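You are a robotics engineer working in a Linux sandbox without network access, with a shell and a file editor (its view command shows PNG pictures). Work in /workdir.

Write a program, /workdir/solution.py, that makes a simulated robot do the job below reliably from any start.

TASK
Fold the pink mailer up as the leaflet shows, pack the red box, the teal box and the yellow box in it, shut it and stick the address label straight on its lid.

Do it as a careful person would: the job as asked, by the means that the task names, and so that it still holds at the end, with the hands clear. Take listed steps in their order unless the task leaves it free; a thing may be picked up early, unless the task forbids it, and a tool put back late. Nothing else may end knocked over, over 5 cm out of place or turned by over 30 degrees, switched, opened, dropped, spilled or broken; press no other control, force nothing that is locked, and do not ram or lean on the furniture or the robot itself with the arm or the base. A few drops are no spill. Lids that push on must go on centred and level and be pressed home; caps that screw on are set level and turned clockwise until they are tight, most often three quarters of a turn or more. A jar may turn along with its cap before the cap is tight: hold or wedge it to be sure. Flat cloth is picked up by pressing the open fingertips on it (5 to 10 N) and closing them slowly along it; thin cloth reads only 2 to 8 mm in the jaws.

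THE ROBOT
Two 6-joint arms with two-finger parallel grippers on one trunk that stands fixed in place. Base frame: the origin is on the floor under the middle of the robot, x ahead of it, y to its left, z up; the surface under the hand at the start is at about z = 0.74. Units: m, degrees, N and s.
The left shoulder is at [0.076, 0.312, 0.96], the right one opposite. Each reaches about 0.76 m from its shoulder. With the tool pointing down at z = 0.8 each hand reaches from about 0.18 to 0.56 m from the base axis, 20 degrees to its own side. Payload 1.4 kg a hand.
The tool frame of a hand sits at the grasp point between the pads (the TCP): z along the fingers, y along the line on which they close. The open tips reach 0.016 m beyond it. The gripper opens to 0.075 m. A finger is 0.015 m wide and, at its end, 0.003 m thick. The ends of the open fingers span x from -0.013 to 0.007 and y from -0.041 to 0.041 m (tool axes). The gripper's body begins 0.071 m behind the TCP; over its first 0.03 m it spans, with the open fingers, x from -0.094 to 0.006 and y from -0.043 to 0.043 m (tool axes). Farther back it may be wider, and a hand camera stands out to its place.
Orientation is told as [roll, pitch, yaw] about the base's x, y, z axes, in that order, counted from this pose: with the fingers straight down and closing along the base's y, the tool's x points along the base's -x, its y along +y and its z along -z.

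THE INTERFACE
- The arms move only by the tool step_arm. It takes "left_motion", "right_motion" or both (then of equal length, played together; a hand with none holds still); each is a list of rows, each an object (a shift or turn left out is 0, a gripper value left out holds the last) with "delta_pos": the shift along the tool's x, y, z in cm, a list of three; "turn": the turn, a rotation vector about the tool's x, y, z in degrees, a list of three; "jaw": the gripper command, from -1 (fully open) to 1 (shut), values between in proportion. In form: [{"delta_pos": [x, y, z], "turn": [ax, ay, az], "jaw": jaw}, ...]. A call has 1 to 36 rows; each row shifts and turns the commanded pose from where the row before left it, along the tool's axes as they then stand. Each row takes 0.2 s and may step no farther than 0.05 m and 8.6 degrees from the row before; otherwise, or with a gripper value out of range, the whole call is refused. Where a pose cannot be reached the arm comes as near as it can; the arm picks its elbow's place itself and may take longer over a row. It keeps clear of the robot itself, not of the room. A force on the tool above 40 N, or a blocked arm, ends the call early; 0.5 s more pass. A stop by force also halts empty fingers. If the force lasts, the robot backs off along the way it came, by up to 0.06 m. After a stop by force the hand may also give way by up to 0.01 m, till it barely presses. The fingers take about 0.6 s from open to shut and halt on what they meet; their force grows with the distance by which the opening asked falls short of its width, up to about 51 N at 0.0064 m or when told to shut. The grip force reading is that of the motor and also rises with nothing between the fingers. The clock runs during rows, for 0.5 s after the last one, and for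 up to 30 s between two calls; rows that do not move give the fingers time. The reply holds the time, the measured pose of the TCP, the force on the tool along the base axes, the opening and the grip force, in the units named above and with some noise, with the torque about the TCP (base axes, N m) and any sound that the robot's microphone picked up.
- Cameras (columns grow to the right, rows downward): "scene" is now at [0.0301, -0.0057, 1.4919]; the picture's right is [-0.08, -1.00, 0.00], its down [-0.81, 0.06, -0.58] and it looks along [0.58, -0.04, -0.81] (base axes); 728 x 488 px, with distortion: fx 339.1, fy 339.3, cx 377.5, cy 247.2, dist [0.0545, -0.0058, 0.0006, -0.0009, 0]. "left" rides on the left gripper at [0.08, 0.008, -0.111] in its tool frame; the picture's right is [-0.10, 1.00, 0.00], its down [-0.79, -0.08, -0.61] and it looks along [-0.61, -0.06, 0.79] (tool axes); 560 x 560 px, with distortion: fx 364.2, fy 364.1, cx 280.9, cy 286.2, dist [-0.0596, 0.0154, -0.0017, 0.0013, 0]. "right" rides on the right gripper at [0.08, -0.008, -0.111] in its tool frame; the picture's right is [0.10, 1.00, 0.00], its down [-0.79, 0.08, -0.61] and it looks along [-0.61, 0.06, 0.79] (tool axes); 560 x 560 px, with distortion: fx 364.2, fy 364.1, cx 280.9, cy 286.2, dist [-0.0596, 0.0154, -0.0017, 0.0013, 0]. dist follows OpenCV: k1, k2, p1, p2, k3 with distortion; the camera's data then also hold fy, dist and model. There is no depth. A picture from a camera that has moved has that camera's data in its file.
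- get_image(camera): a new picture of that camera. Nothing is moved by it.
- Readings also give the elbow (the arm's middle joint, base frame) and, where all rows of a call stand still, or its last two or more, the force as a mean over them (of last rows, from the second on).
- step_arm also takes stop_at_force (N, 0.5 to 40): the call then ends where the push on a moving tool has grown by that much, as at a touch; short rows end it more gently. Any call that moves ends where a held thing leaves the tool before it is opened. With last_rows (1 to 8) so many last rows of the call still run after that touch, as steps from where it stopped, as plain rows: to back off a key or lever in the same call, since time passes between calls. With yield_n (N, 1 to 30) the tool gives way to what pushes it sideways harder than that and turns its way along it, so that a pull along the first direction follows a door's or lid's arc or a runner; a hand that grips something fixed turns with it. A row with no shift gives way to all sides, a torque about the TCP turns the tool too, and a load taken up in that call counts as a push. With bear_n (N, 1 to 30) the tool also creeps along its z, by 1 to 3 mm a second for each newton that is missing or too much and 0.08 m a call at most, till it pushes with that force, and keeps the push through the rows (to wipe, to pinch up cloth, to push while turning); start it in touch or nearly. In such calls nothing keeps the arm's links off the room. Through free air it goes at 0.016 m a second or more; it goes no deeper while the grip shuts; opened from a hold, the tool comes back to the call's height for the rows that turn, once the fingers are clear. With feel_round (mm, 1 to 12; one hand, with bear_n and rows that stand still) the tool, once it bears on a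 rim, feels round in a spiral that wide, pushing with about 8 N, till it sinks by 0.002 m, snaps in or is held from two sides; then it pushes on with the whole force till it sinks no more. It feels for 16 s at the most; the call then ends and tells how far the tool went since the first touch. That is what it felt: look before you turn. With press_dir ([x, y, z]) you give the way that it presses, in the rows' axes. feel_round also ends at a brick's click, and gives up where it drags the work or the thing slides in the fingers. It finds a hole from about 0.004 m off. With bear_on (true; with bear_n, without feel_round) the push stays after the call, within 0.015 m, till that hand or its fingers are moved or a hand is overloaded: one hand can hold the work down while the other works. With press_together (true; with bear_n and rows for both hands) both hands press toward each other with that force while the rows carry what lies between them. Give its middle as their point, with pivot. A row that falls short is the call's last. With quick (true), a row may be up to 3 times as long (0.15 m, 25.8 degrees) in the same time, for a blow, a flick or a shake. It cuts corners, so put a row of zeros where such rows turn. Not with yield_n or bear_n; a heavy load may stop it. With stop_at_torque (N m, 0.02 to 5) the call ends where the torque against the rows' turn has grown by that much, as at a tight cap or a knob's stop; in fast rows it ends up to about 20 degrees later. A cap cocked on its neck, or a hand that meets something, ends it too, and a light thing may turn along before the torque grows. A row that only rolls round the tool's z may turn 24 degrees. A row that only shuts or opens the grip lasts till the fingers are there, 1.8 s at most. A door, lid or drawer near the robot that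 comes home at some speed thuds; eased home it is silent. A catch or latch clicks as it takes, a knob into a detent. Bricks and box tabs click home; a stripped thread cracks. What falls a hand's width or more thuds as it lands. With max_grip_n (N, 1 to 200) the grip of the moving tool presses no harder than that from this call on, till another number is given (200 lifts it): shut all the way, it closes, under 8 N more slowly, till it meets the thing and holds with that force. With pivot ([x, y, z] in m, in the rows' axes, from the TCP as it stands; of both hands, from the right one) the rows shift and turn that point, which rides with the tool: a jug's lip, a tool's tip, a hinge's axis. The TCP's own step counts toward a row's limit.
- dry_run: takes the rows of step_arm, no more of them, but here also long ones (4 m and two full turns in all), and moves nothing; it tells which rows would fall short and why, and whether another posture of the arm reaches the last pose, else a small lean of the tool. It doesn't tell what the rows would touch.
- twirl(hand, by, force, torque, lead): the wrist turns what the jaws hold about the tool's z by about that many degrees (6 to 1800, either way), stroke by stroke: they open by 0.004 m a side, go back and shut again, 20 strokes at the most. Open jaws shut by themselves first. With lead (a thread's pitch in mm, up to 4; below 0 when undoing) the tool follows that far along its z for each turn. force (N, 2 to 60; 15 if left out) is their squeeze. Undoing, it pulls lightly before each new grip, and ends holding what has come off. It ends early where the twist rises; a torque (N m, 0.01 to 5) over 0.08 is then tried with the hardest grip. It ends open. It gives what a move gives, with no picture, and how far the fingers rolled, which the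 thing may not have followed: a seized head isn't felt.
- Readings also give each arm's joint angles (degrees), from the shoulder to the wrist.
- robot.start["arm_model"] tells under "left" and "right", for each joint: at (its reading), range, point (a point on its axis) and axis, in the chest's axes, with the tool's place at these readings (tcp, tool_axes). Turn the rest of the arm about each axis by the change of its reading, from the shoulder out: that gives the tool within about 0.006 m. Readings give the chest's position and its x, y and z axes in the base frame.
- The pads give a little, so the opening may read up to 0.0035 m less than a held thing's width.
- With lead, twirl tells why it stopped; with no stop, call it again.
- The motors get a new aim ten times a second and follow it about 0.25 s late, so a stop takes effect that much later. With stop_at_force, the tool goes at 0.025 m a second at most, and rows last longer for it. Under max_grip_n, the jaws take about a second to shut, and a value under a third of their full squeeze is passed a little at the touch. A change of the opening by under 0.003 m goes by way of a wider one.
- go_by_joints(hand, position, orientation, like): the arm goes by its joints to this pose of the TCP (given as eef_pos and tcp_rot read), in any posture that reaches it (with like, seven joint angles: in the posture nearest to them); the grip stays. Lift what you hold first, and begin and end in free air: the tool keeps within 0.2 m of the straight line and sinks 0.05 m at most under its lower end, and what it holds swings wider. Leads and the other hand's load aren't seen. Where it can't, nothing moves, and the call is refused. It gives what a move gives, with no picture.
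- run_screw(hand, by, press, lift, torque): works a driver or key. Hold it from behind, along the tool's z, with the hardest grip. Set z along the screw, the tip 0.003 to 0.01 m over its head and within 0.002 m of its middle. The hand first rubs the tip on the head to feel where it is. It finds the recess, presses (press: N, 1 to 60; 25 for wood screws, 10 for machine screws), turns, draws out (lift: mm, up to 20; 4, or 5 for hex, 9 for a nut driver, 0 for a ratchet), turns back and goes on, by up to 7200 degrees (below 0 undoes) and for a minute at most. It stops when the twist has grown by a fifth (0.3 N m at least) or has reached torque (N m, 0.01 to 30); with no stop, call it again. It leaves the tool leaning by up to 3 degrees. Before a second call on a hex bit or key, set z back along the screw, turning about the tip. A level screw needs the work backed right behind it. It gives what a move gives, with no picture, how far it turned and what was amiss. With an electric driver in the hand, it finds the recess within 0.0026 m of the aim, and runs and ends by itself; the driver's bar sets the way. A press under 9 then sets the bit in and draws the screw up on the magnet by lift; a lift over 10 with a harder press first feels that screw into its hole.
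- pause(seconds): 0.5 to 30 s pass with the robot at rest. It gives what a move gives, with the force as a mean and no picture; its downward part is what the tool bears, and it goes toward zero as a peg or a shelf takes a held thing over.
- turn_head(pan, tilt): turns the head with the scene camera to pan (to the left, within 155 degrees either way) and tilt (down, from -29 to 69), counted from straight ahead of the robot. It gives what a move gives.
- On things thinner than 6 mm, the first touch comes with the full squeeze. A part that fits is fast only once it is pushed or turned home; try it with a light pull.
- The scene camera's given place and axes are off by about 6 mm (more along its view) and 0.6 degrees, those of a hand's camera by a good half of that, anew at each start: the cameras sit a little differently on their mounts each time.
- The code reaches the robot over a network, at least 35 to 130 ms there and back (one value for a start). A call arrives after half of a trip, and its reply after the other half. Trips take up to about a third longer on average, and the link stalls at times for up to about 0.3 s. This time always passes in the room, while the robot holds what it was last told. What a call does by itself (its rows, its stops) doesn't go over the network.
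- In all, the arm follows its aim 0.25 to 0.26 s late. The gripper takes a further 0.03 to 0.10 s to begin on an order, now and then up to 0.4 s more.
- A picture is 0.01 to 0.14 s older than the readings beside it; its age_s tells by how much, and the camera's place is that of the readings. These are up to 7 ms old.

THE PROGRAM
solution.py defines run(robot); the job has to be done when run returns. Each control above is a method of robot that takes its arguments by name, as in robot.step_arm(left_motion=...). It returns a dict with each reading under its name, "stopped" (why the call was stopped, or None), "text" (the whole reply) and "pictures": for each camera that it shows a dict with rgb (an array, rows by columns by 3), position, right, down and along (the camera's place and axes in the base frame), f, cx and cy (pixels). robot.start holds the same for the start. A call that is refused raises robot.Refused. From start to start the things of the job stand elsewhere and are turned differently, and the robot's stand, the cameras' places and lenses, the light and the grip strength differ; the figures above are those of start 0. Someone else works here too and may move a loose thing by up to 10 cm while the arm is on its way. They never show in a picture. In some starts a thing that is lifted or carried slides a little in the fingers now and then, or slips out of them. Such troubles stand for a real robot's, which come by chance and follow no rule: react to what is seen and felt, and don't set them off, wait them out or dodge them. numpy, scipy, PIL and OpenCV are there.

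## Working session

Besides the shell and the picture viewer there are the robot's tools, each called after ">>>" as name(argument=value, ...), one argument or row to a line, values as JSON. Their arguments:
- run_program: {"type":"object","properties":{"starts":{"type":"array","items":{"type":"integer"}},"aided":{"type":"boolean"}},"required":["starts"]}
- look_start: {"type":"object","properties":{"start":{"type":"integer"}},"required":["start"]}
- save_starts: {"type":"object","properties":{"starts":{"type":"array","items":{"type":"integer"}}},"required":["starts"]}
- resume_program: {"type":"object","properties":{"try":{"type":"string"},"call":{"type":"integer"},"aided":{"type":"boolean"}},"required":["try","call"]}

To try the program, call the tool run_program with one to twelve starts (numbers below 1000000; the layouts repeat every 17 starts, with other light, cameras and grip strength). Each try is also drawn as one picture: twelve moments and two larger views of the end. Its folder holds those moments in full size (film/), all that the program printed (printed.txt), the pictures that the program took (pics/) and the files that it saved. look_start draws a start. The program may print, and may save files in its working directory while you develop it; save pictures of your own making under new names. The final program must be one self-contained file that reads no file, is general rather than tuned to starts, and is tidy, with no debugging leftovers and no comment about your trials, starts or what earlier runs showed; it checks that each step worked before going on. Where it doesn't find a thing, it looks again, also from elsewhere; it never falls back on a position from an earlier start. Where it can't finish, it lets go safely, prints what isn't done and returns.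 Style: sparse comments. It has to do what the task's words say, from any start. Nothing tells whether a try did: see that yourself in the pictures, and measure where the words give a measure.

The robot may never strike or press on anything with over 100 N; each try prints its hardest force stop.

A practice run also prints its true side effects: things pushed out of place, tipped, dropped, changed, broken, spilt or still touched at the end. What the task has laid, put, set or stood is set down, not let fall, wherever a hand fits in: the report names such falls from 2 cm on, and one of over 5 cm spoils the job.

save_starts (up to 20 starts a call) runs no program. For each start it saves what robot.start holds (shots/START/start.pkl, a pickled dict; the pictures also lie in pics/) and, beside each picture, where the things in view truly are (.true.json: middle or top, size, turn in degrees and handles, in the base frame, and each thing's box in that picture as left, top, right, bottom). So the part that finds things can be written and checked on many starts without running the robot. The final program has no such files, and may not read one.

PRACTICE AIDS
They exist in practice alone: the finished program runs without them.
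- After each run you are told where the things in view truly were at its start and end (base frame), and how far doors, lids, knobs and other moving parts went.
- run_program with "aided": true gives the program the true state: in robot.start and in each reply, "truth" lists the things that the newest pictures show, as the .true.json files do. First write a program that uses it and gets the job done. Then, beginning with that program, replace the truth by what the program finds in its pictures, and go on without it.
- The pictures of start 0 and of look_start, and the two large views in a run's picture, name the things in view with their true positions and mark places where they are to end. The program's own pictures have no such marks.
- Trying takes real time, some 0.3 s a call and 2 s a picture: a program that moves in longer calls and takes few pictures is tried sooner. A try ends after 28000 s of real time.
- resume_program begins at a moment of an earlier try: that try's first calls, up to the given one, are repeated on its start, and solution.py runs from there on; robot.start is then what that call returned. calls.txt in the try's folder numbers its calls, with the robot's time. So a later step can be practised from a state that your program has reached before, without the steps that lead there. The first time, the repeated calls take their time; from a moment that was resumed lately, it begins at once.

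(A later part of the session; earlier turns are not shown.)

```bash
cd /workdir && cat src/i_side.py src/j_pack.py
```

```text
def pushing(points, force):
    """Adds a push along the way to each of the points."""
    way = np.gradient([p[:3] for p in points], axis=0)
    return [(*p, None, None)[:5] + (tuple(force * d / norm(d)),) for p, d in zip(points, way)]


def swung(point, Q, about):
    x, y, z, hand, *rest = point
    return (*(Q @ ([x, y, z] - about) + about), Q @ axes_of(hand), *rest)


def rolled(point, roll, tilt=0):
    """A point when the mailer is rolled onto the far edge of its base; one on the front wall, when that also leans out."""
    return swung(swung(point, turn(Y, -tilt), -56 * X), turn(X, roll), -91 * Y)


def inner_finger(y, z, lean, opening, roll=0, tilt=0):
    """A step in rolling a side wall: the working hand's point, and how the holding hand then holds the mailer."""
    hand = 0, -18, lean
    return rolled((*([-20, y, z] + tool(*hand) @ Y * opening * 500), hand, opening), roll), (roll, tilt)


RAISED = 20, 14
UPRIGHT = (27, 89, 32, (0, -40, 10))
BACK_EAR = [(122, 145, 62, (0, 0, 44)), (116, 113, 14), (92, 114, 14), (67, 125, 18, (0, -12, 44)), (46, 122, 22, (0, -22, 44)), (31, 109, 22, (15, -28, 42)),
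            (25, 88, 18, (30, -30, 40)), (29, 69, 12, (45, -30, 40)), (39, 57, 7, (60, -30, 30)), (49, 55, 7, (65, -30, 28))]
FRONT_EAR = [(-116, 112, 85, (0, 0, 20)), (-114, 112, 34), (-78, 122, 34), (-52, 122, 34, (0, -10, 20)), (-29, 110, 32),
             (-20, 93, 32, (0, -15, 20)), (-21, 74, 32), (-34, 58, 32, (5, -10, 10)), (-46, 55, 32, (0, -5, 10))]
ABOVE = inner_finger(70, 125, 22, 0)[0]
FROM_BELOW = [inner_finger(y, z, 40, 0, *RAISED) for y, z in ((245, 20), (240, -28), (205, -28), (202, 3), (190, 32))]
BY_OUTER = [inner_finger(y, z, 40, 0, *RAISED) for y, z in ((200, 20), (190, -28), (138, -28), (138, 0), (127, 33), (108, 48), (94, 50), (125, 50), (170, 45))]
ROLL_IN = [inner_finger(*step) for step in (
    (157, 68, 42, 0, *RAISED), (125, 80, 44, 0.03, 13, 14), (90, 84, 42, 0.05, 6, 10), (56, 82, 40, 0.048),
    (50, 64, 25, 0.046), (54, 47, 14, 0.039), (63, 32, 6, 0.029), (72, 18, 0, 0.022))]
AGAIN = [inner_finger(y, z, 40, 0.048) for y, z in ((170, 100), (150, 70), (115, 70), (85, 76))]
LOCKED = (90, 90, 90)


def side_job(rig, side, points, held=(0, 0)):
    frames = [Frame(rig, arm, flip=side) for arm in rig.arms]
    hands = [(heading, 0, lean) for heading in (90, -90) for lean in (-28, -18, -5, 8)]
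    return [[Way(m, points) for m in frames],
            [way for m in frames for way in grasps(m, hands, PLACES_ON_FRONT, lambda point: [rolled(point, *held)])]]


def ears_job(rig, side):
    return side_job(rig, side, BACK_EAR + FRONT_EAR)


def wall_job(rig, side):
    return side_job(rig, side, [point for point, _ in FROM_BELOW + ROLL_IN] + [UPRIGHT], RAISED)


def straighten(m):
    """Pulls the back wall upright by its ear."""
    state = m.rig.mailer
    low = spot(state, SIDES[m.flip] + 'back ear', 88, 118 * m.flip) * [1, m.flip, 1]
    hand = (0, 50 - state['back'], 10)
    m.reach((*low - tool(*hand) @ Z * 65, hand, 0.04))
    check(m)
    m.go(low, speed=0.08, free=True)
    clamp(m, low)
    m.go((*UPRIGHT, None, (0, 0, -1)), (*UPRIGHT[:3], (0, -50, 10), None, (-0.5, 0, -2)), speed=0.04, spin=15, tag='upright')
    m.go((*UPRIGHT[:3], None, 0.04, FREE), UPRIGHT[:3], UPRIGHT, UPRIGHT[:3] - tool(*UPRIGHT[3]) @ Z * 70, tag='off')
    m.rig.mailer['back'] = 87


def sweep(m, points, hold):
    m.go(points[1], speed=0.08, free=True)
    *along, last = pushing(points[2:], 1)
    m.go(*along, speed=0.08)
    push = 2 * np.array(last[5])
    m.rig.move({m.arm: m.path([(*last[:5], tuple(push))]), hold.arm: hold.frame.path([(*hold.points[1], None, tuple(-push))])}, speed=0.06, wait=1, tag='ear')
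    m.rig.move({m.arm: m.path([(*points[-2], None, FREE)]), hold.arm: hold.frame.path([(*hold.points[1], None, FREE)])}, speed=0.08)


def ears(rig, side, least=80):
    back, front = names = [SIDES[side] + end + ' ear' for end in ('back', 'front')]
    if rig.mailer['back'] < 55 and not back_wall(rig):
        return
    work, hold = arrange(rig, ears_job(rig, side), wall_job(rig, side))
    m = work.frame
    take(hold)
    rig.expect(*[{**dict(zip(names, shape)), 'back': rig.mailer['back'] - 8} for shape in product((86, -15), repeat=2)])
    if rig.mailer[back] < least:
        m.reach((*BACK_EAR[0], SHUT))
        check(m)
        sweep(m, BACK_EAR, hold)
        m.go(*[(x, y, 9, hand) for x, y, _, hand in BACK_EAR[-3:-5:-1]], (28, 122, 12), (15, 150, 85), speed=0.08, tag='back')
        rig.mailer[back] = 86
    if rig.mailer[front] < least - 4:
        m.reach((*FRONT_EAR[0], SHUT))
        check(m)
        sweep(m, FRONT_EAR, hold)
        m.go(*FRONT_EAR[-3:-5:-1], (-28, 118, 34), (-28, 125, 100), speed=0.08, tag='back')
    let_go(hold)
    overlook(rig)
    return min(rig.mailer[back], rig.mailer[front] + 4) >= 80 - 5 * rig.tries


def squeeze(m):
    """Squeezes the double wall and drags its inner side down, so that the tabs go into their slots."""
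    for z in (14, 32):
        for opening in (0.013, 0.008, SHUT):
            m.go((-20, 88, z, None, opening, FREE), wait=2, tag='sq')
        if m.arm.width < 0.009:
            break
        m.go((-20, 86, z, None, 0.02), (-20, 86, z), (-20, 86, 34), wait=2)
    m.go((-20, 88, z), wait=1, max_grip_n=14)
    for force in (6, 14):
        if m.rig.clicks < 2:
            m.go((-20, 88, 6, None, None, (0, 0, -force)), speed=0.04, tag='sq')
    m.go((-20, 88, m.tip()[2], None, None, FREE))
    m.go((-20, 86, m.tip()[2], None, 0.018), wait=2, max_grip_n=200)


def roll_wall(rig, side, names):
    work, hold = arrange(rig, wall_job(rig, side))
    m, held = work.frame, hold.points[1]
    outer, top, inner = map(rig.mailer.get, names)
    steps = AGAIN + ROLL_IN[3:] if outer > 30 else (BY_OUTER if top + inner > 50 else FROM_BELOW) + ROLL_IN
    points = [point for point, _ in steps]
    take(hold)
    if outer < 30 and (rig.mailer['back'] < 85 or side < 0):
        straighten(m)
    m.reach(ABOVE)
    check(m)
    rig.clicks = 0
    rig.expect(*[dict(zip(names, shape), back=84) for shape in (LOCKED, (52, 42, 42), (5, 0, 0), (5, 85, 15))])
    m.go((*points[0][:2], 170, *points[0][3:]), free=True)
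    hold.frame.go(rolled(held, *steps[0][1]), speed=0.05, spin=20, tag='rolled')
    m.go(*points[:2], free=True)
    for point, (_, pose) in zip(pushing(points[2:], 0.5), steps[2:]):
        rig.move({m.arm: m.path([point]), hold.arm: hold.frame.path([rolled(held, *pose)])}, speed=0.08, tag='side')
        if m.tip()[2] > point[2] + 23:
            m.go((*m.tip(), None, 0.05, FREE), (*points[-4][:2], 125), speed=0.08)
            hold.frame.go(held, speed=0.05)
            break
    else:
        squeeze(m)
        m.go(*points[-2:-5:-1], (*points[-4][:2], 125), speed=0.08, tag='off')
    let_go(hold)
    overlook(rig)


def seat(rig, side):
    """Presses on the top of a double wall, the fingertips across it, till both its tabs have clicked."""
    options = [Way(Frame(rig, arm, flip=side), [(0, 88, 85, (heading, -8, 0), SHUT), (0, 88, 63)]) for arm in rig.arms for heading in (-90, 90)]
    way, = arrange(rig, [options])
    m = way.frame
    m.reach(way.points[0])
    check(m)
    for u, most in ((0, 18), (24, 24), (-24, 24), (0, 28)):
        if rig.clicks < 2:
            m.go((u, 88, 70), speed=0.05, free=True)
            for force in (3, *range(most - 12, most + 1, 6)):
                if rig.clicks < 2 and m.tip()[2] > 48:
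                    m.go((u, 88, 63, None, None, (0, 0, -force)), speed=0.04, tag='top')
            m.go((u, 88, 70, None, None, FREE))
    m.go((-10, 88, 100))


def side_wall(rig, side):
    names = [SIDES[side] + part for part in ('outer', 'top', 'inner')]
    if rig.tries and rig.mailer[names[0]] < 30:
        ears(rig, side, 87)
    if rig.mailer[names[0]] < 75:
        roll_wall(rig, side, names)
    if rig.mailer[names[0]] > 75 and rig.clicks < 2:
        rig.mailer.update(zip(names, LOCKED))
        rig.expect(dict(zip(names, LOCKED)), dict(zip(names, (52, 42, 42))))
        seat(rig, side)
        overlook(rig)
    note('   clicks', rig.clicks)
    if rig.mailer[names[0]] > 75 and (rig.clicks >= 2 or rig.tries):
        rig.fix({**dict.fromkeys(names + [SIDES[side] + end + ' ear' for end in ('back', 'front')], 90), 'front': 87})
        return True


GOODS = {'teal': np.array([0.05, 0.05, 0.02]), 'yellow': np.array([0.055, 0.045, 0.018]), 'red': np.array([0.1, 0.04, 0.018])}
BOARD, FLOOR = 0.01, 0.0016


def blobs(view, mask, least):
    """The outlines of a mask's larger parts: each filled, and as points where nothing hides it."""
    mask = morph(morph(mask & (view.hidden == 0), cv2.MORPH_OPEN, 3), cv2.MORPH_CLOSE, 5)
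    near = cv2.dilate(cv2.copyMakeBorder(view.hidden[1:-1, 1:-1], 1, 1, 1, 1, cv2.BORDER_CONSTANT, value=255), np.ones((5, 5), np.uint8))
    found = cv2.findContours(mask.astype(np.uint8), cv2.RETR_EXTERNAL, cv2.CHAIN_APPROX_NONE)[0]
    for line in sorted(found, key=cv2.contourArea, reverse=True)[:6]:
        edge = line[near[line[:, 0, 1], line[:, 0, 0]] == 0, 0]
        if cv2.contourArea(line) > least and len(edge) > 20:
            yield cv2.drawContours(np.zeros_like(near), [line], 0, 1, -1) > 0, edge[::1 + len(edge) // 120].astype(float)


def outside(points, P):
    n = (np.roll(P, -1, 0) - P)[:, ::-1] * [1, -1]
    return dot(points[:, None] - P, n / (norm(n)[:, None] + 1e-9)).max(1)


def fit_cuboid(view, blob, size, pose, start, firm=0.02):
    """Fits the values for pose(values) to a blob that holds a box's top and any part of its shaded sides.
    Gives how well they agree, how much of the top is in view, and the values."""
    region, edge = blob

    def hulls(x):
        centre, R = pose(x)
        uv = view.project(corners(*np.outer(size, [-0.5, 0.5])) @ R.T + centre)
        return [P[cv2.convexHull(P.astype(np.float32), returnPoints=False)[:, 0]] for P in (uv[1::2], uv)]

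    def miss(x):
        top, whole = (outside(edge, P) + 0.7 for P in hulls(x))
        return np.r_[np.minimum(top, 0) + np.maximum(whole, 0) + 0.03 * whole, firm * (x - start)]
    x = least_squares(miss, start, loss='soft_l1', max_nfev=20).x
    top, whole = (cv2.fillConvexPoly(np.zeros_like(view.hidden), np.round(P * 8).astype(np.int32), 1, shift=3) > 0 for P in hulls(x))
    seen = top & (view.hidden == 0)
    return (seen & region).sum() / (1 + (seen | region & ~whole).sum()), seen.sum() / (1 + cv2.contourArea(hulls(x)[0].astype(np.float32))), x


def tinted(view, name):
    r, g, b = np.moveaxis(view.log - view.white, -1, 0)
    return {'teal': (r - g < -0.055) & (b - g > -0.2), 'yellow': (b - g < -0.3) & (r - g < 0.38), 'red': (r - g > 0.42) & (abs(b - g) < 0.25),
            'board': (g < np.percentile(g, 90) - 0.5) & (r - g < 0.3) & (b - g > 0.3 * (r - g) - 0.01)}[name]


def see_box(view, name):
    """The place of a box that lies flat, or None. Cloths have the same colours, so off the board the fit must be better."""
    size, best, board = GOODS[name], (0.7, None), tinted(view, 'board')
    for blob in blobs(view, tinted(view, name), 120):
        ring = morph(blob[0], cv2.MORPH_DILATE, 13) & ~morph(blob[0], cv2.MORPH_DILATE, 5) & (view.hidden == 0)
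        level = BOARD if board[ring].sum() > 0.3 * ring.sum() else 0
        z = TABLE + level + size[2] / 2
        centre = view.onto(np.argwhere(blob[0]).mean(0)[::-1], z)[0]
        area = blob[0].sum() * (norm(centre - view.p) / view.K[0, 0]) ** 2 / size[0] / size[1]
        if norm(centre - shoulder(1)) > 0.78 or not 0.2 < area < 2.5:
            continue
        for a in range(0, 180, 30):
            share, seen, x = fit_cuboid(view, blob, size, lambda x: (centre + x * [0.001, 0.001, 0], turn(Z, x[2])), np.r_[0, 0, a])
            if seen > (0.5 if level else 0.9) and share + 5 * level > best[0]:
                best = (share + 5 * level, dict(zip('xya', (*centre[:2] + x[:2] / 1000, x[2])), level=level))
    return best[1]


def see_close(view, name, box):
    """The place of a box as the hand's camera sees it from nearby, or None if it is not about where it was."""
    size, best = GOODS[name], (0.65, None)
    centre = np.array([box['x'], box['y'], TABLE + box['level'] + size[2] / 2])
    for blob, a in product(blobs(view, tinted(view, name), 600), box['a'] + np.array([0, 90])):
        share, seen, x = fit_cuboid(view, blob, size, lambda x: (centre + x[:3] / 1000, turn(Z, a + x[3])), np.zeros(4), np.array([0.2, 0.2, 0.6, 0.2]))
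        if seen > 0.5 and share > best[0] and norm(x * [1, 1, 2, 1]) < 30:
            best = (share, dict(zip('xyza', (*centre[:2] + x[:2] / 1000, x[2] / 2000, box['a'] + x[3]))))
    return best[1]


def vantages(rig, arm):
    """Pictures of the table: from the head, with the head turned, then from above with a hand."""
    park(rig, *rig.arms)
    yield rig.view()
    rig.call('turn_head', pan=25 * arm.side, tilt=60)
    view = rig.view()
    rig.call('turn_head', pan=0, tilt=60)
    yield view
    for x, y in ((0.3, 0.36), (0.42, 0.36), (0.36, 0.14)):
        travel(rig, {arm: (np.array([x, y * arm.side - 0.09, 0.97]), tool(0, nod=15), OPEN)})
        yield rig.view(arm)


def find(rig, arm, see, what):
    for view in vantages(rig, arm):
        found = see(view)
        if found:
            return found
    raise Trouble(f'the {what} was not found')


# for each box: the place of the middle of its back face in the mailer, and the hands that may put it there
SLOTS = {'teal': ((57, -39), [(0, 0, 7, 40)]), 'yellow': ((57, 29), [(0, 0, 0, 40)]),
         'red': ((-3, 0), [(heading, 10, 0, nod) for heading in (90, -90) for nod in (0, 15, 30)])}


def bite(hand, z=0):
    """From a box's foot to the fingertips."""
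    return unit(hand[0]) * hand[3] / 8 + Z * (z + 9 - hand[3] / 20)


def slot_ways(rig, name):
    (u, v), hands = SLOTS[name]
    return [Way(Frame(rig, rig.left, u, v), [(*bite(hand, 85) - 24 * X, hand), tuple(bite(hand) - 24 * X)]) for hand in hands]


def pack_job(rig, name):
    return [slot_ways(rig, name)]


def grips(rig, name, box):
    """Margin, frame at the box, width and way into the mailer for each possible grip, the best first."""
    out, arm, here = [], rig.left, place_of(rig.mailer)[None]
    for way, turned in product(slot_ways(rig, name), (0, 90, 180, 270)):
        hand = way.points[0][3]
        width = GOODS[name][int((hand[0] + turned) % 180 == 0)]
        m = Frame(rig, arm, way=turned, thing=box)
        pick = Way(m, [(*bite(hand, box['level'] * 1000 + z), (hand[0], 0, 0, hand[3])) for z in (60, 0)])
        if width < 0.06:
            out.append((min(pick.margin(place_of(box)[None], 1)[0], max(way.margin(here)[0], 4 + hand[3] / 30)), pick, width, way))
    return sorted(out, key=lambda g: -min(g[0], 10) - g[0] / 50 - g[2] * 200)


def fetch(rig, name, box, by):
    """Draws a box that lies too far off nearer: two fingertips hook behind it, or else bear on its top."""
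    arm, level = rig.left, box['level'] * 1000
    quarter = round(wrap(bearing(place_of(box) - shoulder(arm.side)) - box['a']) / 90)
    m, hand = Frame(rig, arm, way=90 * quarter, thing=box), (0, 0, 0, 42)
    x, z, push = GOODS[name][quarter % 2] * 500 + 20, level + 9, FREE
    if arm.room(*m.path([(x, 0, z, hand)])[0][:2]) < 2:
        x, z, push = -6, level + GOODS[name][2] * 1000, (0, 0, -2.5)
    m.reach((x - 6, 0, level + 55, hand, 0.03))
    m.go((x, 0, level + 35), (x, 0, z + 2), speed=0.06, free=True)
    m.go((x, 0, z, None, None, push), (x - 18 - min(130, by), 0, z), speed=0.06, tag='fetched')
    m.go((*m.tip() + (12, 0, 8), None, None, FREE), m.tip() + (15, 0, 70))


def pick_up(rig, name):
    arm = rig.left
    box = find(rig, arm, lambda view: see_box(view, name), name + ' box')
    margin, pick, width, way = grips(rig, name, box)[0]
    note('box', name, place_of(box) * [1000, 1000, 1], box['level'] * 1000, margin, width * 1000, pick.points[0][3])
    beyond = norm((place_of(box) - shoulder(arm.side))[:2]) * 1000 - (460 if name == 'red' else 545)
    if margin < 3 and beyond > 15:
        return fetch(rig, name, box, beyond)
    if margin < -4:
        raise Trouble(f'the {name} box lies where it cannot be gripped')
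    arrange(rig, [[way]], least=3)
    m, (above, low) = pick.frame, pick.points
    m.reach((*above, OPEN))
    m.go((*low[:2], low[2] + 30), speed=0.08, free=True)
    m.thing = see_close(rig.view(arm), name, box) or box
    if m.thing is box and rig.tries < 2:
        return m.go(above)
    m.go((*low[:2], low[2] + 20, low[3]), low, speed=0.06, tag='down')
    m.go((*low, SHUT), wait=3, tag='grip')
    size = min((GOODS[name], GOODS[name][[1, 0, 2]]), key=lambda size: abs(size[1] - arm.width - 0.001))
    held = abs(size[1] - arm.width - 0.001) < 0.004
    m.go(*[(*low, OPEN)] * (3 - 3 * held), (*low[:2], 75), speed=0.1, free=True, tag='lifted')
    if held and arm.width > size[1] - 0.005:
        arm.load, rig.carried = size[0] / 2, (size, way.points[0][3])


def lay_in(rig, name):
    """Sets the held box down in its place."""
    size, hand = rig.carried
    look(rig)
    way = arrange(rig, [[way for way in slot_ways(rig, name) if way.points[0][3] == hand]], least=1)[0]
    m, arm, above = way.frame, way.arm, way.points[0]
    width, depth = size[1], size[hand[0] // 90 % 2] * 1000
    m.reach(above)
    if arm.width < width - 0.005:
        arm.load = 0
        return
    check(m)
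    tilt = tool(*hand) @ tool(0, nod=hand[3]).T
    height = -(corners(*np.outer(size, [-500, 500])) @ tilt.T)[:, 2].min()
    x, y, z = [-depth / 2, 0, FLOOR * 1000 + height] + tilt @ (bite((0, 0, 0, hand[3])) - Z * size[2] * 500)
    clear, past = (-18, 6) if hand[0] == 0 else (-2 - min(rig.tries, 3), 11)
    m.go((x + clear, y, z + 75, hand), (x + clear, y, z + 26), speed=0.06, tag='in')
    m.go((x + clear, y, z + 3), speed=0.04, tag='low')
    if m.tip()[2] > z + 14:
        m.go((x + clear, y, z + 75), speed=0.06)
        raise Trouble(f'the {name} box does not go down into the mailer')
    m.go((x + past, y, z + 2), (x + past, y, z, None, None, (0, 0, -2)), speed=0.04, tag='laid')
    if m.tip()[2] > z + 5:
        m.go((x + past, y, z), wait=5, max_grip_n=3, tag='ease')
    x = m.tip()[0]
    m.go((x, y, z), (x, y, z, None, width + 0.005, FREE), wait=3, max_grip_n=200, tag='open')
    m.go((x, y, 35), (x - 4 + clear, y, 100), speed=0.08, free=True, tag='out')
    arm.load = 0


def packed(rig, name):
    """Whether a scene picture shows the box's colour within the mailer's rim."""
    view = overlook(rig)
    Q = turn(Z, rig.mailer['a'])
    inside = view.fill([np.array([[-54, -84, 62], [58, -84, 62], [58, 84, 62], [-54, 84, 62]]) / 1000 @ Q.T + place_of(rig.mailer) * [1, 1, 0] + TABLE * Z]) > 0
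    note('   packed', (morph(tinted(view, name), cv2.MORPH_OPEN, 3) & inside).sum())
    return (morph(tinted(view, name), cv2.MORPH_OPEN, 3) & inside).sum() > 150


def pack(rig, name):
    if not rig.left.load:
        if rig.tries and packed(rig, name):
            return True
        arrange(rig, pack_job(rig, name), *[pack_job(rig, other) for other in GOODS])
        pick_up(rig, name)
    if rig.left.load:
        lay_in(rig, name)
        return packed(rig, name)
```

```bash
cd /workdir && cat src/k_shut.py src/l_label.py src/m_run.py dbg.py
```

```text
def at_lid(v, r, n, opening, slope=93):
    """A hand that straddles the open lid from the side, its front finger n mm before the lid."""
    Q = turn(Y, 90 - slope)
    return (*[58, 0, 62] + Q @ [opening * 500 - n, v, r], Q @ tool(-90, 0, 55), opening)


WING = [(165, 75, -30, 0.03), (120, 60, -26, 0.03), (118, 60, 15, 0.05), (106, 60, 36, 0.06), (88, 60, 44, 0.052), (68, 60, 40, 0.043), (55, 60, 30, 0.033)]


def wing_job(rig, side):
    slope = min(93, rig.mailer['back'] + rig.mailer['lid'])
    return side_job(rig, side, [at_lid(*p, slope) for p in WING[:2]] + [at_lid(*p) for p in WING[2:]])


def wing(rig, side):
    """Pushes a wing over and squeezes it flat on the lid, from where it springs back to a right angle."""
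    work, hold = arrange(rig, wing_job(rig, side), wing_job(rig, -side))
    m, name = work.frame, SIDES[side] + 'wing'
    take(hold)
    m.reach(work.points[0])
    check(m)
    rig.expect({name: 85, 'lid': 92 - rig.mailer['back']}, {name: 45}, {name: 0})
    m.go(work.points[1], speed=0.08, free=True)
    for p in pushing(work.points[2:], 0.7 + 0.4 * (rig.tries % 3)):
        m.go(p, speed=0.06, tag='wing')
    m.go((*at_lid(55, 60, 0, SHUT), FREE), speed=0.06, wait=3, tag='flat')
    doubled = m.arm.width > 0.003
    m.go(at_lid(55, 60, 30, 0.06), at_lid(120, 65, 35, 0.07), at_lid(175, 80, 35, 0.07), speed=0.06, tag='off')
    let_go(hold)
    overlook(rig)
    return doubled and rig.mailer[name] > 65


def on_lid(open_by, r, flap=0, d=0):
    """A point r mm along the lid and d mm on along its flap."""
    x, _, z = arc(r, open_by) + arc(d, open_by - flap)
    return 55 - x, 0, 63 + z


def fork(tilt, back=0, push=FREE):
    """One fingertip behind the back wall, the other above the lid, which is then about 12 degrees less open than the tilt."""
    x, _, z = arc(37.5, tilt)
    return 58 + back - x, 0, 45 + z, (-90, tilt, 0), OPEN, push


def cam(x, z, ahead=0, nod=40):
    """Both open fingers, the edges on their heel's side upright."""
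    return x, 0, z, (0, 0, 0, nod), 0.07, (ahead, 0, 0)


LOWER = [(*on_lid(deg, r), (-90, lean, 0)) for deg, r, lean in (
    (97, 150, 50), (85, 150, 50), (71, 150, 48), (57, 140, 42), (45, 115, 35), (33, 95, 28), (20, 85, 20), (6, 85, 15))]
CREASE = [cam(-125, 125), cam(-100, 100), cam(-98, 62), cam(-94, 43, 0.7), cam(-79, 30, 2), cam(-104, 27)]
EDGE = [(cam(x, z, ahead), tilt) for x, z, ahead, tilt in ((-128, 42, 0, 25), (-110, 42, 0.7, 27), (-98, 50, 2, 35), (-72, 63, 2.8, 46), (-50, 72, 3, 51))]
TUCKED, AJAR = {'lid': 90.5, 'flap': 88}, {'lid': 52, 'flap': 48}


def shut_job(rig):
    behind = (*on_lid(max(110, 198 - rig.mailer['back'] - rig.mailer['lid']), 150), LOWER[0][3], SHUT)
    return [ways(rig, [(0, 0, 0)], CREASE + [p for p, _ in EDGE])[::2], ways(rig, [(0, 0, 0)], [behind, *LOWER, fork(60, 20), fork(30)], alone=len(LOWER) + 1)]


def press_home(m):
    """Presses on the front of the lid, and feels whether it is level with the walls."""
    sight(m)
    m.go(cam(-60, 105), cam(-36, 90), free=True)
    for x, force in ((-36, 0), (-36, 3), (-36, 7), (-44, 12), (-30, 16), (-44, 16)):
        if force < 10 or m.tip()[2] > LID + 10:
            m.go((x, 0, LID + 4, None, None, (0, 0, -force)), speed=0.025, tag='tuck')
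    level = m.tip()[2] < LID + 10
    m.go(cam(-36, LID + 8), cam(-70, 110), speed=0.08, free=True)
    if not level:
        raise Hopeless('the lid does not go right down')


def shut(rig):
    if not covered(rig):
        with suppress(Trouble):
            arrange(rig, label_job(rig), shut_job(rig))
    work, hold = arrange(rig, shut_job(rig), label_job(rig))
    m, back = work.frame, hold.frame
    back.reach(hold.points[0])
    check(back)
    back.go(*LOWER, speed=0.08, tag='lower')
    back.go(LOWER[-3], (20, 0, 160, (-90, 45, 0)), free=True, tag='off')
    rig.mailer.update(lid=133 - rig.mailer['back'])
    rig.loose.update(['lid', 'flap'])
    m.reach(CREASE[0])
    sight(m)
    back.go(fork(60, 20), free=True)
    sight(back)
    back.go(fork(56, 2), fork(40), fork(25, 0, (0, 0, -1)), speed=0.06, tag='fork')
    for p in CREASE[1:]:
        m.go(p, speed=0.08, tag='crease')
    m.go(cam(-128, 30), EDGE[0][0], free=True, tag='away')
    for p, tilt in EDGE[1:]:
        rig.move({m.arm: m.path([p]), back.arm: back.path([fork(tilt, 0, (-p[5][0], 0, -0.5))])}, speed=0.06, tag='edge')
        note('      back', back.tip(), back.local(back.arm.aim()[0]))
    for tilt, force in ((40, 2), (30, 3), (30, 5), (30, 7), (30, 9)):
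        back.go(fork(tilt, 0, (-1.5, 0, -force)), speed=0.06, tag='down')
        p, R = back.arm.pose()
        height = max(back.local(p + R @ Y * s * OPEN / 2)[2] for s in (1, -1))
        note('      front', m.tip(), height)
        if height < 91:
            break
    rig.move({m.arm: m.path([cam(-95, 78)]), back.arm: back.path([fork(28, 2, (0, 0, -2))])}, speed=0.06, tag='out')
    back.go(fork(14, 3, (0, 0, -6)), speed=0.06, tag='home')
    back.go(fork(20, 5), (40, 0, 130), speed=0.06, tag='off')
    rig.fix({'back': 90.5, 'Lwing': 90, 'Rwing': 90, **AJAR})
    m.go(CREASE[0], free=True)
    view = rig.view(m.arm)
    down, up = (Fit(view, {**rig.mailer, **shape}, {**FLAT, **dict.fromkeys(shape, 5)}, (0.004, 0.4)).share for shape in (TUCKED, AJAR))
    note('   closed', down, up, angles())
    closed = down > max(up, 0.55)
    if closed:
        rig.fix(TUCKED)
        park(rig, back.arm)
        press_home(m)
    else:
        rig.expect(AJAR, TUCKED)
    overlook(rig)
    return closed


FEEDER, SPOT = 75, -22
LABEL = np.array([0.04, 0.025, 0])
BORDERS = [(np.linspace(a, b, 14) * LABEL, n) for a, b, n in (
    ((1, -0.8, 0), (1, 0.8, 0), X), ((-0.9, 1, 0), (0.9, 1, 0), Y), ((-0.9, -1, 0), (0.9, -1, 0), -Y), ((-1, -0.8, 0), (-1, 0.8, 0), -X))]


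def see_label(view, near, reach, swing, height, slope=0):
    """The place of the label, within `reach` and `swing` of a place, or None."""
    light = cv2.morphologyEx(view.log[..., 1], cv2.MORPH_CLOSE, np.ones((3, 3), np.uint8))

    def pixels(P, places):
        return view.project(spread(P @ turn(Y, slope).T + (TABLE + height / 1000) * Z, places)[0])

    def contrast(places, d):
        uv = pixels(np.vstack([P + s * d * n for s in (-1, 1) for P, n in BORDERS]), places)
        (inner, outer), seen = view.sample(light, uv).reshape(-1, 2, 4, 14).swapaxes(0, 1), view.open_at(uv).reshape(-1, 2, 4, 14).all(1)
        return (np.minimum(inner - outer, 1) * seen).sum(-1) / np.maximum(seen.sum(-1), 5)
    offs = np.arange(-reach, reach + 0.001, 0.005)
    places = near + corners(offs, offs, (0,))
    places = places[view.sample(light, pixels(corners((-0.02, 0.02), (-0.015, 0.015), (0,)), places)).max(1) > view.white[1] - 0.6]
    if not len(places):
        return None
    scores = {a: contrast(places + a * Z, 0.005)[:, :3].min(1) for a in range(-swing, swing + 1, 8)}
    a = max(scores, key=lambda a: scores[a].max())
    place = places[scores[a].argmax()] + a * Z
    for d in (0.004, 0.0025, 0.0015, 0.001):
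        tries = place + corners(*np.outer([d, d, 1300 * d], np.linspace(-1, 1, 9)))
        score = contrast(tries, d).sum(1)
        place = np.average(tries, 0, np.exp(30 * (score - score.max())))
    note('   label', place * [1000, 1000, 1], contrast(place[None], 0.003)[0] * 10)
    return dict(zip('xya', place)) if contrast(place[None], 0.003)[0, :3].min() > 0.2 else None


def by_end(x, z, slope, opening, back=0):
    """Fingers above and below the label, pointing along it and downward by `slope`."""
    dx, _, dz = arc(back, slope)
    return x - dx, 0, z + dz, (-90, slope - 90, 0), opening


def label_grip(rig, label, nods):
    """The way to the label's end with the least slope and slant that leaves the arm room."""
    def merit(way):
        tips, axes = way.poses(place_of(label)[None])
        return min(way.arm.room(tips, axes).min() - 2, off_trunk(balls(way.arm.side, tips, axes)).min() * 500, 7 if len(nods) == 1 else 5)
    grips = [Way(Frame(rig, rig.right, thing=label, nod=nod),
                 [by_end(-26, FEEDER + 2, slope, 0.036, 30), by_end(-26, FEEDER + 2, slope, 0.036), by_end(-26, FEEDER + 70, slope, SHUT)])
             for nod in nods for slope in range(20, 53, 4)]
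    return max(grips, key=merit)


def find_label(rig):
    return find(rig, rig.right, lambda view: see_label(view, np.array([0.42, -0.38, 0]), 0.27, 64, FEEDER), 'label')


def plan_label(rig):
    rig.label_nod = label_grip(rig, find_label(rig), (0, -10, -20, 15, -28)).frame.nod
    return True


def take_label(rig):
    """Grips the end that juts out from the feeder, and peels the label off."""
    arm, label = rig.right, find_label(rig)
    Frame(rig, arm, thing=label).reach((-35, 0, FEEDER + 50, (0, 0, 0, 18), OPEN))
    label = see_label(rig.view(arm), place_of(label), 0.03, 16, FEEDER)
    if not label:
        raise Trouble('the label is not where it was seen')
    grip = label_grip(rig, label, [rig.label_nod])
    m, (before, at, up) = grip.frame, grip.points
    note('   slope', 90 + at[3][1])
    m.reach(before)
    m.go(at, speed=0.05, free=True)
    m.go((*at[:4], SHUT), wait=3)
    m.go(up, speed=0.04, free=True, tag='peeled')
    arm.load = 0.07


HOVER = by_end(-23, LID + 32, 12, SHUT)


def over(u, heading, lean=15):
    return u, 0, LID + 7, (heading, lean, 0), SHUT, FREE


def dab(p, u, heading, lean=15, stay=False):
    """Lands a fingertip gently on the label and presses."""
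    p.go(over(u, heading, lean), speed=0.05)
    with suppress(Stop):
        p.go(*[(u, 0, LID + z, None, None, (0, 0, -force)) for z, force in ((0, 0), (-1, 1.5), (-1, 3.2), (-1, 5), (-1, 5))], speed=0.018, tag='dab')
    if not stay:
        p.go(over(u, heading, lean), speed=0.05, free=p.arm.lost)


def label_job(rig):
    return [[Way(Frame(rig, rig.right, 0, SPOT, nod=rig.label_nod), [HOVER, by_end(-25, LID + 5, 18, SHUT), by_end(-80, LID + 9, 18, SHUT)], shy=False)],
            [way for heading in (-90, -125) for way in ways(
                rig, [(0, SPOT, 0)], [over(-40, heading), (80, 0, LID + 55, (heading, 30, 0), SHUT), over(0, heading, 30)], [rig.left], 1)]]


def line_up(rig, m):
    """Holds the label over its place, and gives the frame in which the hand must go down to lay it there."""
    goal = np.array([*m.pose()[0][:2], rig.mailer['a']])
    lay = Frame(rig, m.arm, thing=dict(zip('xya', goal)), nod=m.nod)
    for _ in range(3):
        lay.go(HOVER, speed=0.05, free=True)
        held = see_label(rig.view(), goal, 0.025, 16, lay.tip()[2] - 8, 17)
        note(goods())
        if not held:
            m.arm.load = 0
            raise Trouble('the label is not in the hand')
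        off = place_of(held) - goal
        note('   off', off * [1000, 1000, 1])
        lay.thing = dict(zip('xya', place_of(lay.thing) - off))
        if norm(off * [1000, 1000, 2]) < 4.5:
            break
    return lay


def lay_label(rig, m, p, beside):
    """One hand lays the label on the lid, and lets go when the other has pinned it."""
    heading = beside[3][0]
    if not m.arm.load:
        take_label(rig)
        look(rig)
    m.reach(by_end(-23, LID + 55, 12, SHUT))
    verify(rig)
    lay = line_up(rig, m)
    p.reach(beside)
    sight(p)
    lay.go(HOVER, by_end(-23, LID + 18, 14, SHUT), by_end(-24, LID + 6, 18, SHUT), speed=0.04, tag='lay')
    note(goods())
    p.go((20, 0, LID + 25), over(20, heading, 30), free=True)
    for u in (20, 10, 0):
        dab(p, u, heading, 30, stay=not u)
    m.arm.load, rig.labelled = 0, True
    lay.go(by_end(-24, LID + 10, 18, 0.01), by_end(-24, LID + 10, 18, 0.01), by_end(-70, LID + 10, 18, 0.01), speed=0.03, tag='out')
    lay.go(by_end(-130, LID + 50, 25, 0.01))
    p.go(over(0, heading, 30), speed=0.05, free=True)


def stick_label(rig):
    """Lays the label on the lid and presses it down from its middle outwards."""
    work, press = arrange(rig, label_job(rig), least=-3 if rig.right.load else 1)
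    m, p, beside = work.frame, press.frame, press.points[1]
    if rig.labelled:
        p.reach(beside)
        check(p)
        p.go((20, 0, LID + 25), free=True)
    else:
        lay_label(rig, m, p, beside)
    note(goods())
    for u in (*range(2, 40, 5), *range(-2, -40, -5)):
        dab(p, u, beside[3][0])
    p.go((0, 0, LID + 30), beside, free=True)
    stuck = see_label(overlook(rig), np.array([*m.pose()[0][:2], rig.mailer['a']]), 0.025, 16, LID)
    if stuck: note('   stuck', m.local(np.array([stuck['x'], stuck['y'], TABLE])), stuck['a'] - rig.mailer['a'], goods())
    if not stuck or abs(stuck['a'] - rig.mailer['a']) > 6:
        raise Hopeless('the label does not lie straight on the lid')
    return True


def prepare(rig):
    rig.call('turn_head', pan=0, tilt=60)
    park(rig, *rig.arms)
    find_blank(rig)
    return True


def tune(rig, side):
    before = place_of(rig.mailer)
    calibrate(rig, rig.left if side > 0 else rig.right)
    overlook(rig)
    return apart(place_of(rig.mailer), before) < 0.003


STEPS = [('find the mailer', prepare), ('calibrate the left arm', tune, 1), ('calibrate the right arm', tune, -1),
         ('draw the mailer clear', work_free), ('raise the front wall', front_wall, 96), ('fold the back wall', back_wall), ('crease the front wall', front_wall, 146),
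         ('fold the left ears in', ears, 1), ('fold the right ears in', ears, -1),
         ('roll the right wall', side_wall, -1), ('roll the left wall', side_wall, 1),
         *[(f'pack the {name} box', pack, name) for name in GOODS],
         ('fold the left wing', wing, 1), ('fold the right wing', wing, -1), ('find the label', plan_label), ('shut the lid', shut), ('stick the label on', stick_label)]


def attempt(rig, act, args):
    """Does a step once; after trouble, the hands draw back and the mailer is looked over."""
    try:
        return act(rig, *args)
    except Hopeless:
        raise
    except Exception as trouble:
        note('TROUBLE', trouble if isinstance(trouble, Trouble) else __import__('traceback').format_exc()[-700:], mtruth(), angles())
        withdraw(rig)
        if act is not prepare:
            with suppress(Stop):
                overlook(rig)


def work(rig):
    again = 0
    for k, (name, act, *args) in enumerate(STEPS):
        if name in rig.done: continue
        try:
            for rig.tries in range(7):
                note('--', name, rig.tries or '')
                if attempt(rig, act, args):
                    break
                again += 1
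                mark(rig, name + ' (not yet)')
                if again > GIVE_UP or rig.tries >= EACH: raise Hopeless('given up')
            else:
                raise Hopeless('it failed again and again')
        except Hopeless as trouble:
            note('TROUBLE hopeless', trouble, mtruth(), angles())
            withdraw(rig)
            return [step[0] for step in STEPS[k:]]
        rig.done.add(name)
        mark(rig, name)
    return []


import pickle, sys
np.set_printoptions(precision=1, suppress=True, linewidth=250)
TRUTH = {}
SAVED, WAS = {}, {}
LAST = [None]
def fmt(x):
    if isinstance(x, (float, np.floating)): return f'{x:.2f}'.rstrip('0').rstrip('.')
    if isinstance(x, np.ndarray): return '[' + ' '.join(f'{v:.1f}'.replace('-0.0', '0').replace('.0', '') for v in x.ravel()) + ']'
    return str(x)
def note(*a):
    with open('log.txt', 'a') as f: print(*map(fmt, a), file=f)
def short(n): return 'LID' if n == 'lid' else ''.join(w[0] for w in (n[0] + ' ' + n[1:] if n[0] in 'LR' else n).split()).upper()
def angles(): return ' '.join(f"{short(n)}{t['now']:.0f}{'' if t['fresh'] else '?'}" for n, t in sorted(TRUTH.items()) if 'now' in t and abs(t['now']) > 1.5 and t['fresh'] and (short(n) in ('LID', 'TF', 'BW') or abs(t['now'] - 90) > 2.6))
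def mtruth():
    m = TRUTH.get('pink mailer')
    return '' if m is None else f"M{m['centre'][0]*1000:.0f},{m['centre'][1]*1000:.0f},{wrap(m['yaw']+90):.0f}" + (f"/{m['tilt']:.0f}" if m['tilt'] > 0.5 else '')
def goods():
    m = TRUTH.get('pink mailer')
    if not m: return ''
    Q = turn(Z, m['yaw'] + 90)
    if not m['fresh'] and TRUTH.get('lid', {}).get('now', 0) > 85: m = dict(m, centre=TRUTH['lid']['centre'])
    return ' '.join(f"{n[0]}{fmt(((np.array(t['centre']) - [*m['centre'][:2], TABLE]) @ Q * 1000).round())}{wrap(t['yaw'] - m['yaw']):.0f}/{t['tilt']:.0f}{'' if t['fresh'] else '?'}" for n in ('teal box', 'yellow box', 'red box', 'address label') for t in [TRUTH.get(n)] if t)
_call, _move = Rig.call, Rig.move
def call(self, name, **args):
    r = _call(self, name, **args); self.calls = getattr(self, 'calls', 0) + 1; self.clock = r.get('clock', getattr(self, 'clock', 0))
    LAST[0] = r
    for t in TRUTH.values(): t['fresh'] = False
    for t in r.get('truth', []):
        if 'centre' not in t: continue
        was = WAS.setdefault(t['name'], t['centre'])
        if 'mailer' not in t['name'] and norm(np.subtract(was, t['centre'])) > (0.04 if 'cloth' in t['name'] else 0.004) and not (t['name'].split()[0] in GOODS and 'box' in t['name'] and (self.left.load or t['centre'][2] > 0.765 or norm(np.subtract(t['centre'][:2], place_of(self.mailer)[:2])) < 0.15)) and not ('address' in t['name'] and 'shut the lid' in self.done):
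            note('   ** moved', t['name'], np.subtract(t['centre'], was) * 1000); WAS[t['name']] = t['centre']
    for t in r.get('truth', []): TRUTH[t['name'].replace('pink mailer ', '')] = dict(t, fresh=True)
    known = ('clock', 'left_', 'right_', 'chest', 'head pan', 'left joints allow', 'right joints allow', 'stops so far')
    x = [l[:170] for l in r.get('text', '').split('\n') if not l.startswith(known)]
    if name == 'step_arm' and x: note('   >>', x)
    return r
def move(self, paths, speed=0.15, spin=30, tag=None, **k):
    for arm, path in paths.items():
        arm.point = k.get('point', TIP)
        m = min(arm.room(p + R @ (TIP - arm.point), R) for p, R, *_ in arm.steps(path, speed, spin))
        if m < 1: note('!! room', arm.name, round(m), tag)
    ok = _move(self, paths, speed, spin, **k)
    if tag:
        f = Frame(self, None); A = f.pose()[1]
        note(f'{tag:8s}', *[x for arm in list(paths)[:1] for x in (arm.name[0], 'c', f.local(arm.aim()[0]).round(), 'd', ((arm.pose()[0] - arm.aim()[0]) @ A * 1000).round(), 'w', round(arm.width * 1000, 1), 'F', (arm.force @ A).round())], '|', mtruth(), angles())
    return ok
_view = Rig.view
def view(self, arm=None):
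    v = _view(self, arm); self.nview = getattr(self, 'nview', 0) + 1
    d = {k: x for k, x in v.__dict__.items() if k not in ('rgb', 'log', 'red', 'hidden')}
    d.update(rgb=cv2.imencode('.png', v.rgb)[1], hidden=cv2.imencode('.png', v.hidden)[1], state=dict(self.mailer), truth=dict(TRUTH), cam=arm.name if arm else 'scene', hands=[(a.pose(), a.width) for a in self.arms])
    pickle.dump(d, open(f'v{self.nview:03d}.pkl', 'wb')); return v
Rig.call, Rig.move, Rig.view = call, move, view
def mark(rig, name):
    SAVED[rig.clock] = pickle.dumps((name, {k: v.__dict__ if k == 'table' else v for k, v in rig.__dict__.items() if k not in ('robot', 'arms', 'left', 'right')}, [a.__dict__ for a in rig.arms]))
    pickle.dump(SAVED, open('state.pkl', 'wb')); note(f'== {name}: call {rig.calls} t {rig.clock} view {rig.nview}', mtruth(), angles(), goods() if 'pack the teal box' in rig.done else '')
def restore(rig):
    if 'STATE' not in globals(): return None
    st = pickle.loads(STATE); k = min(st, key=lambda t: abs(t - rig.robot.start['clock']))
    if rig.robot.start['clock'] < 0.5: return None
    assert abs(k - rig.robot.start['clock']) < 0.7, (list(st), rig.robot.start['clock'])
    name, d, arms = pickle.loads(st[k]); rig.__dict__.update(d); rig.table = Table.__new__(Table); rig.table.__dict__.update(d['table']); SAVED.update({t: v for t, v in st.items() if t <= k})
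    for a, x in zip(rig.arms, arms): a.lost = False; a.__dict__.update(x)
    note('resumed after', name); return name
```

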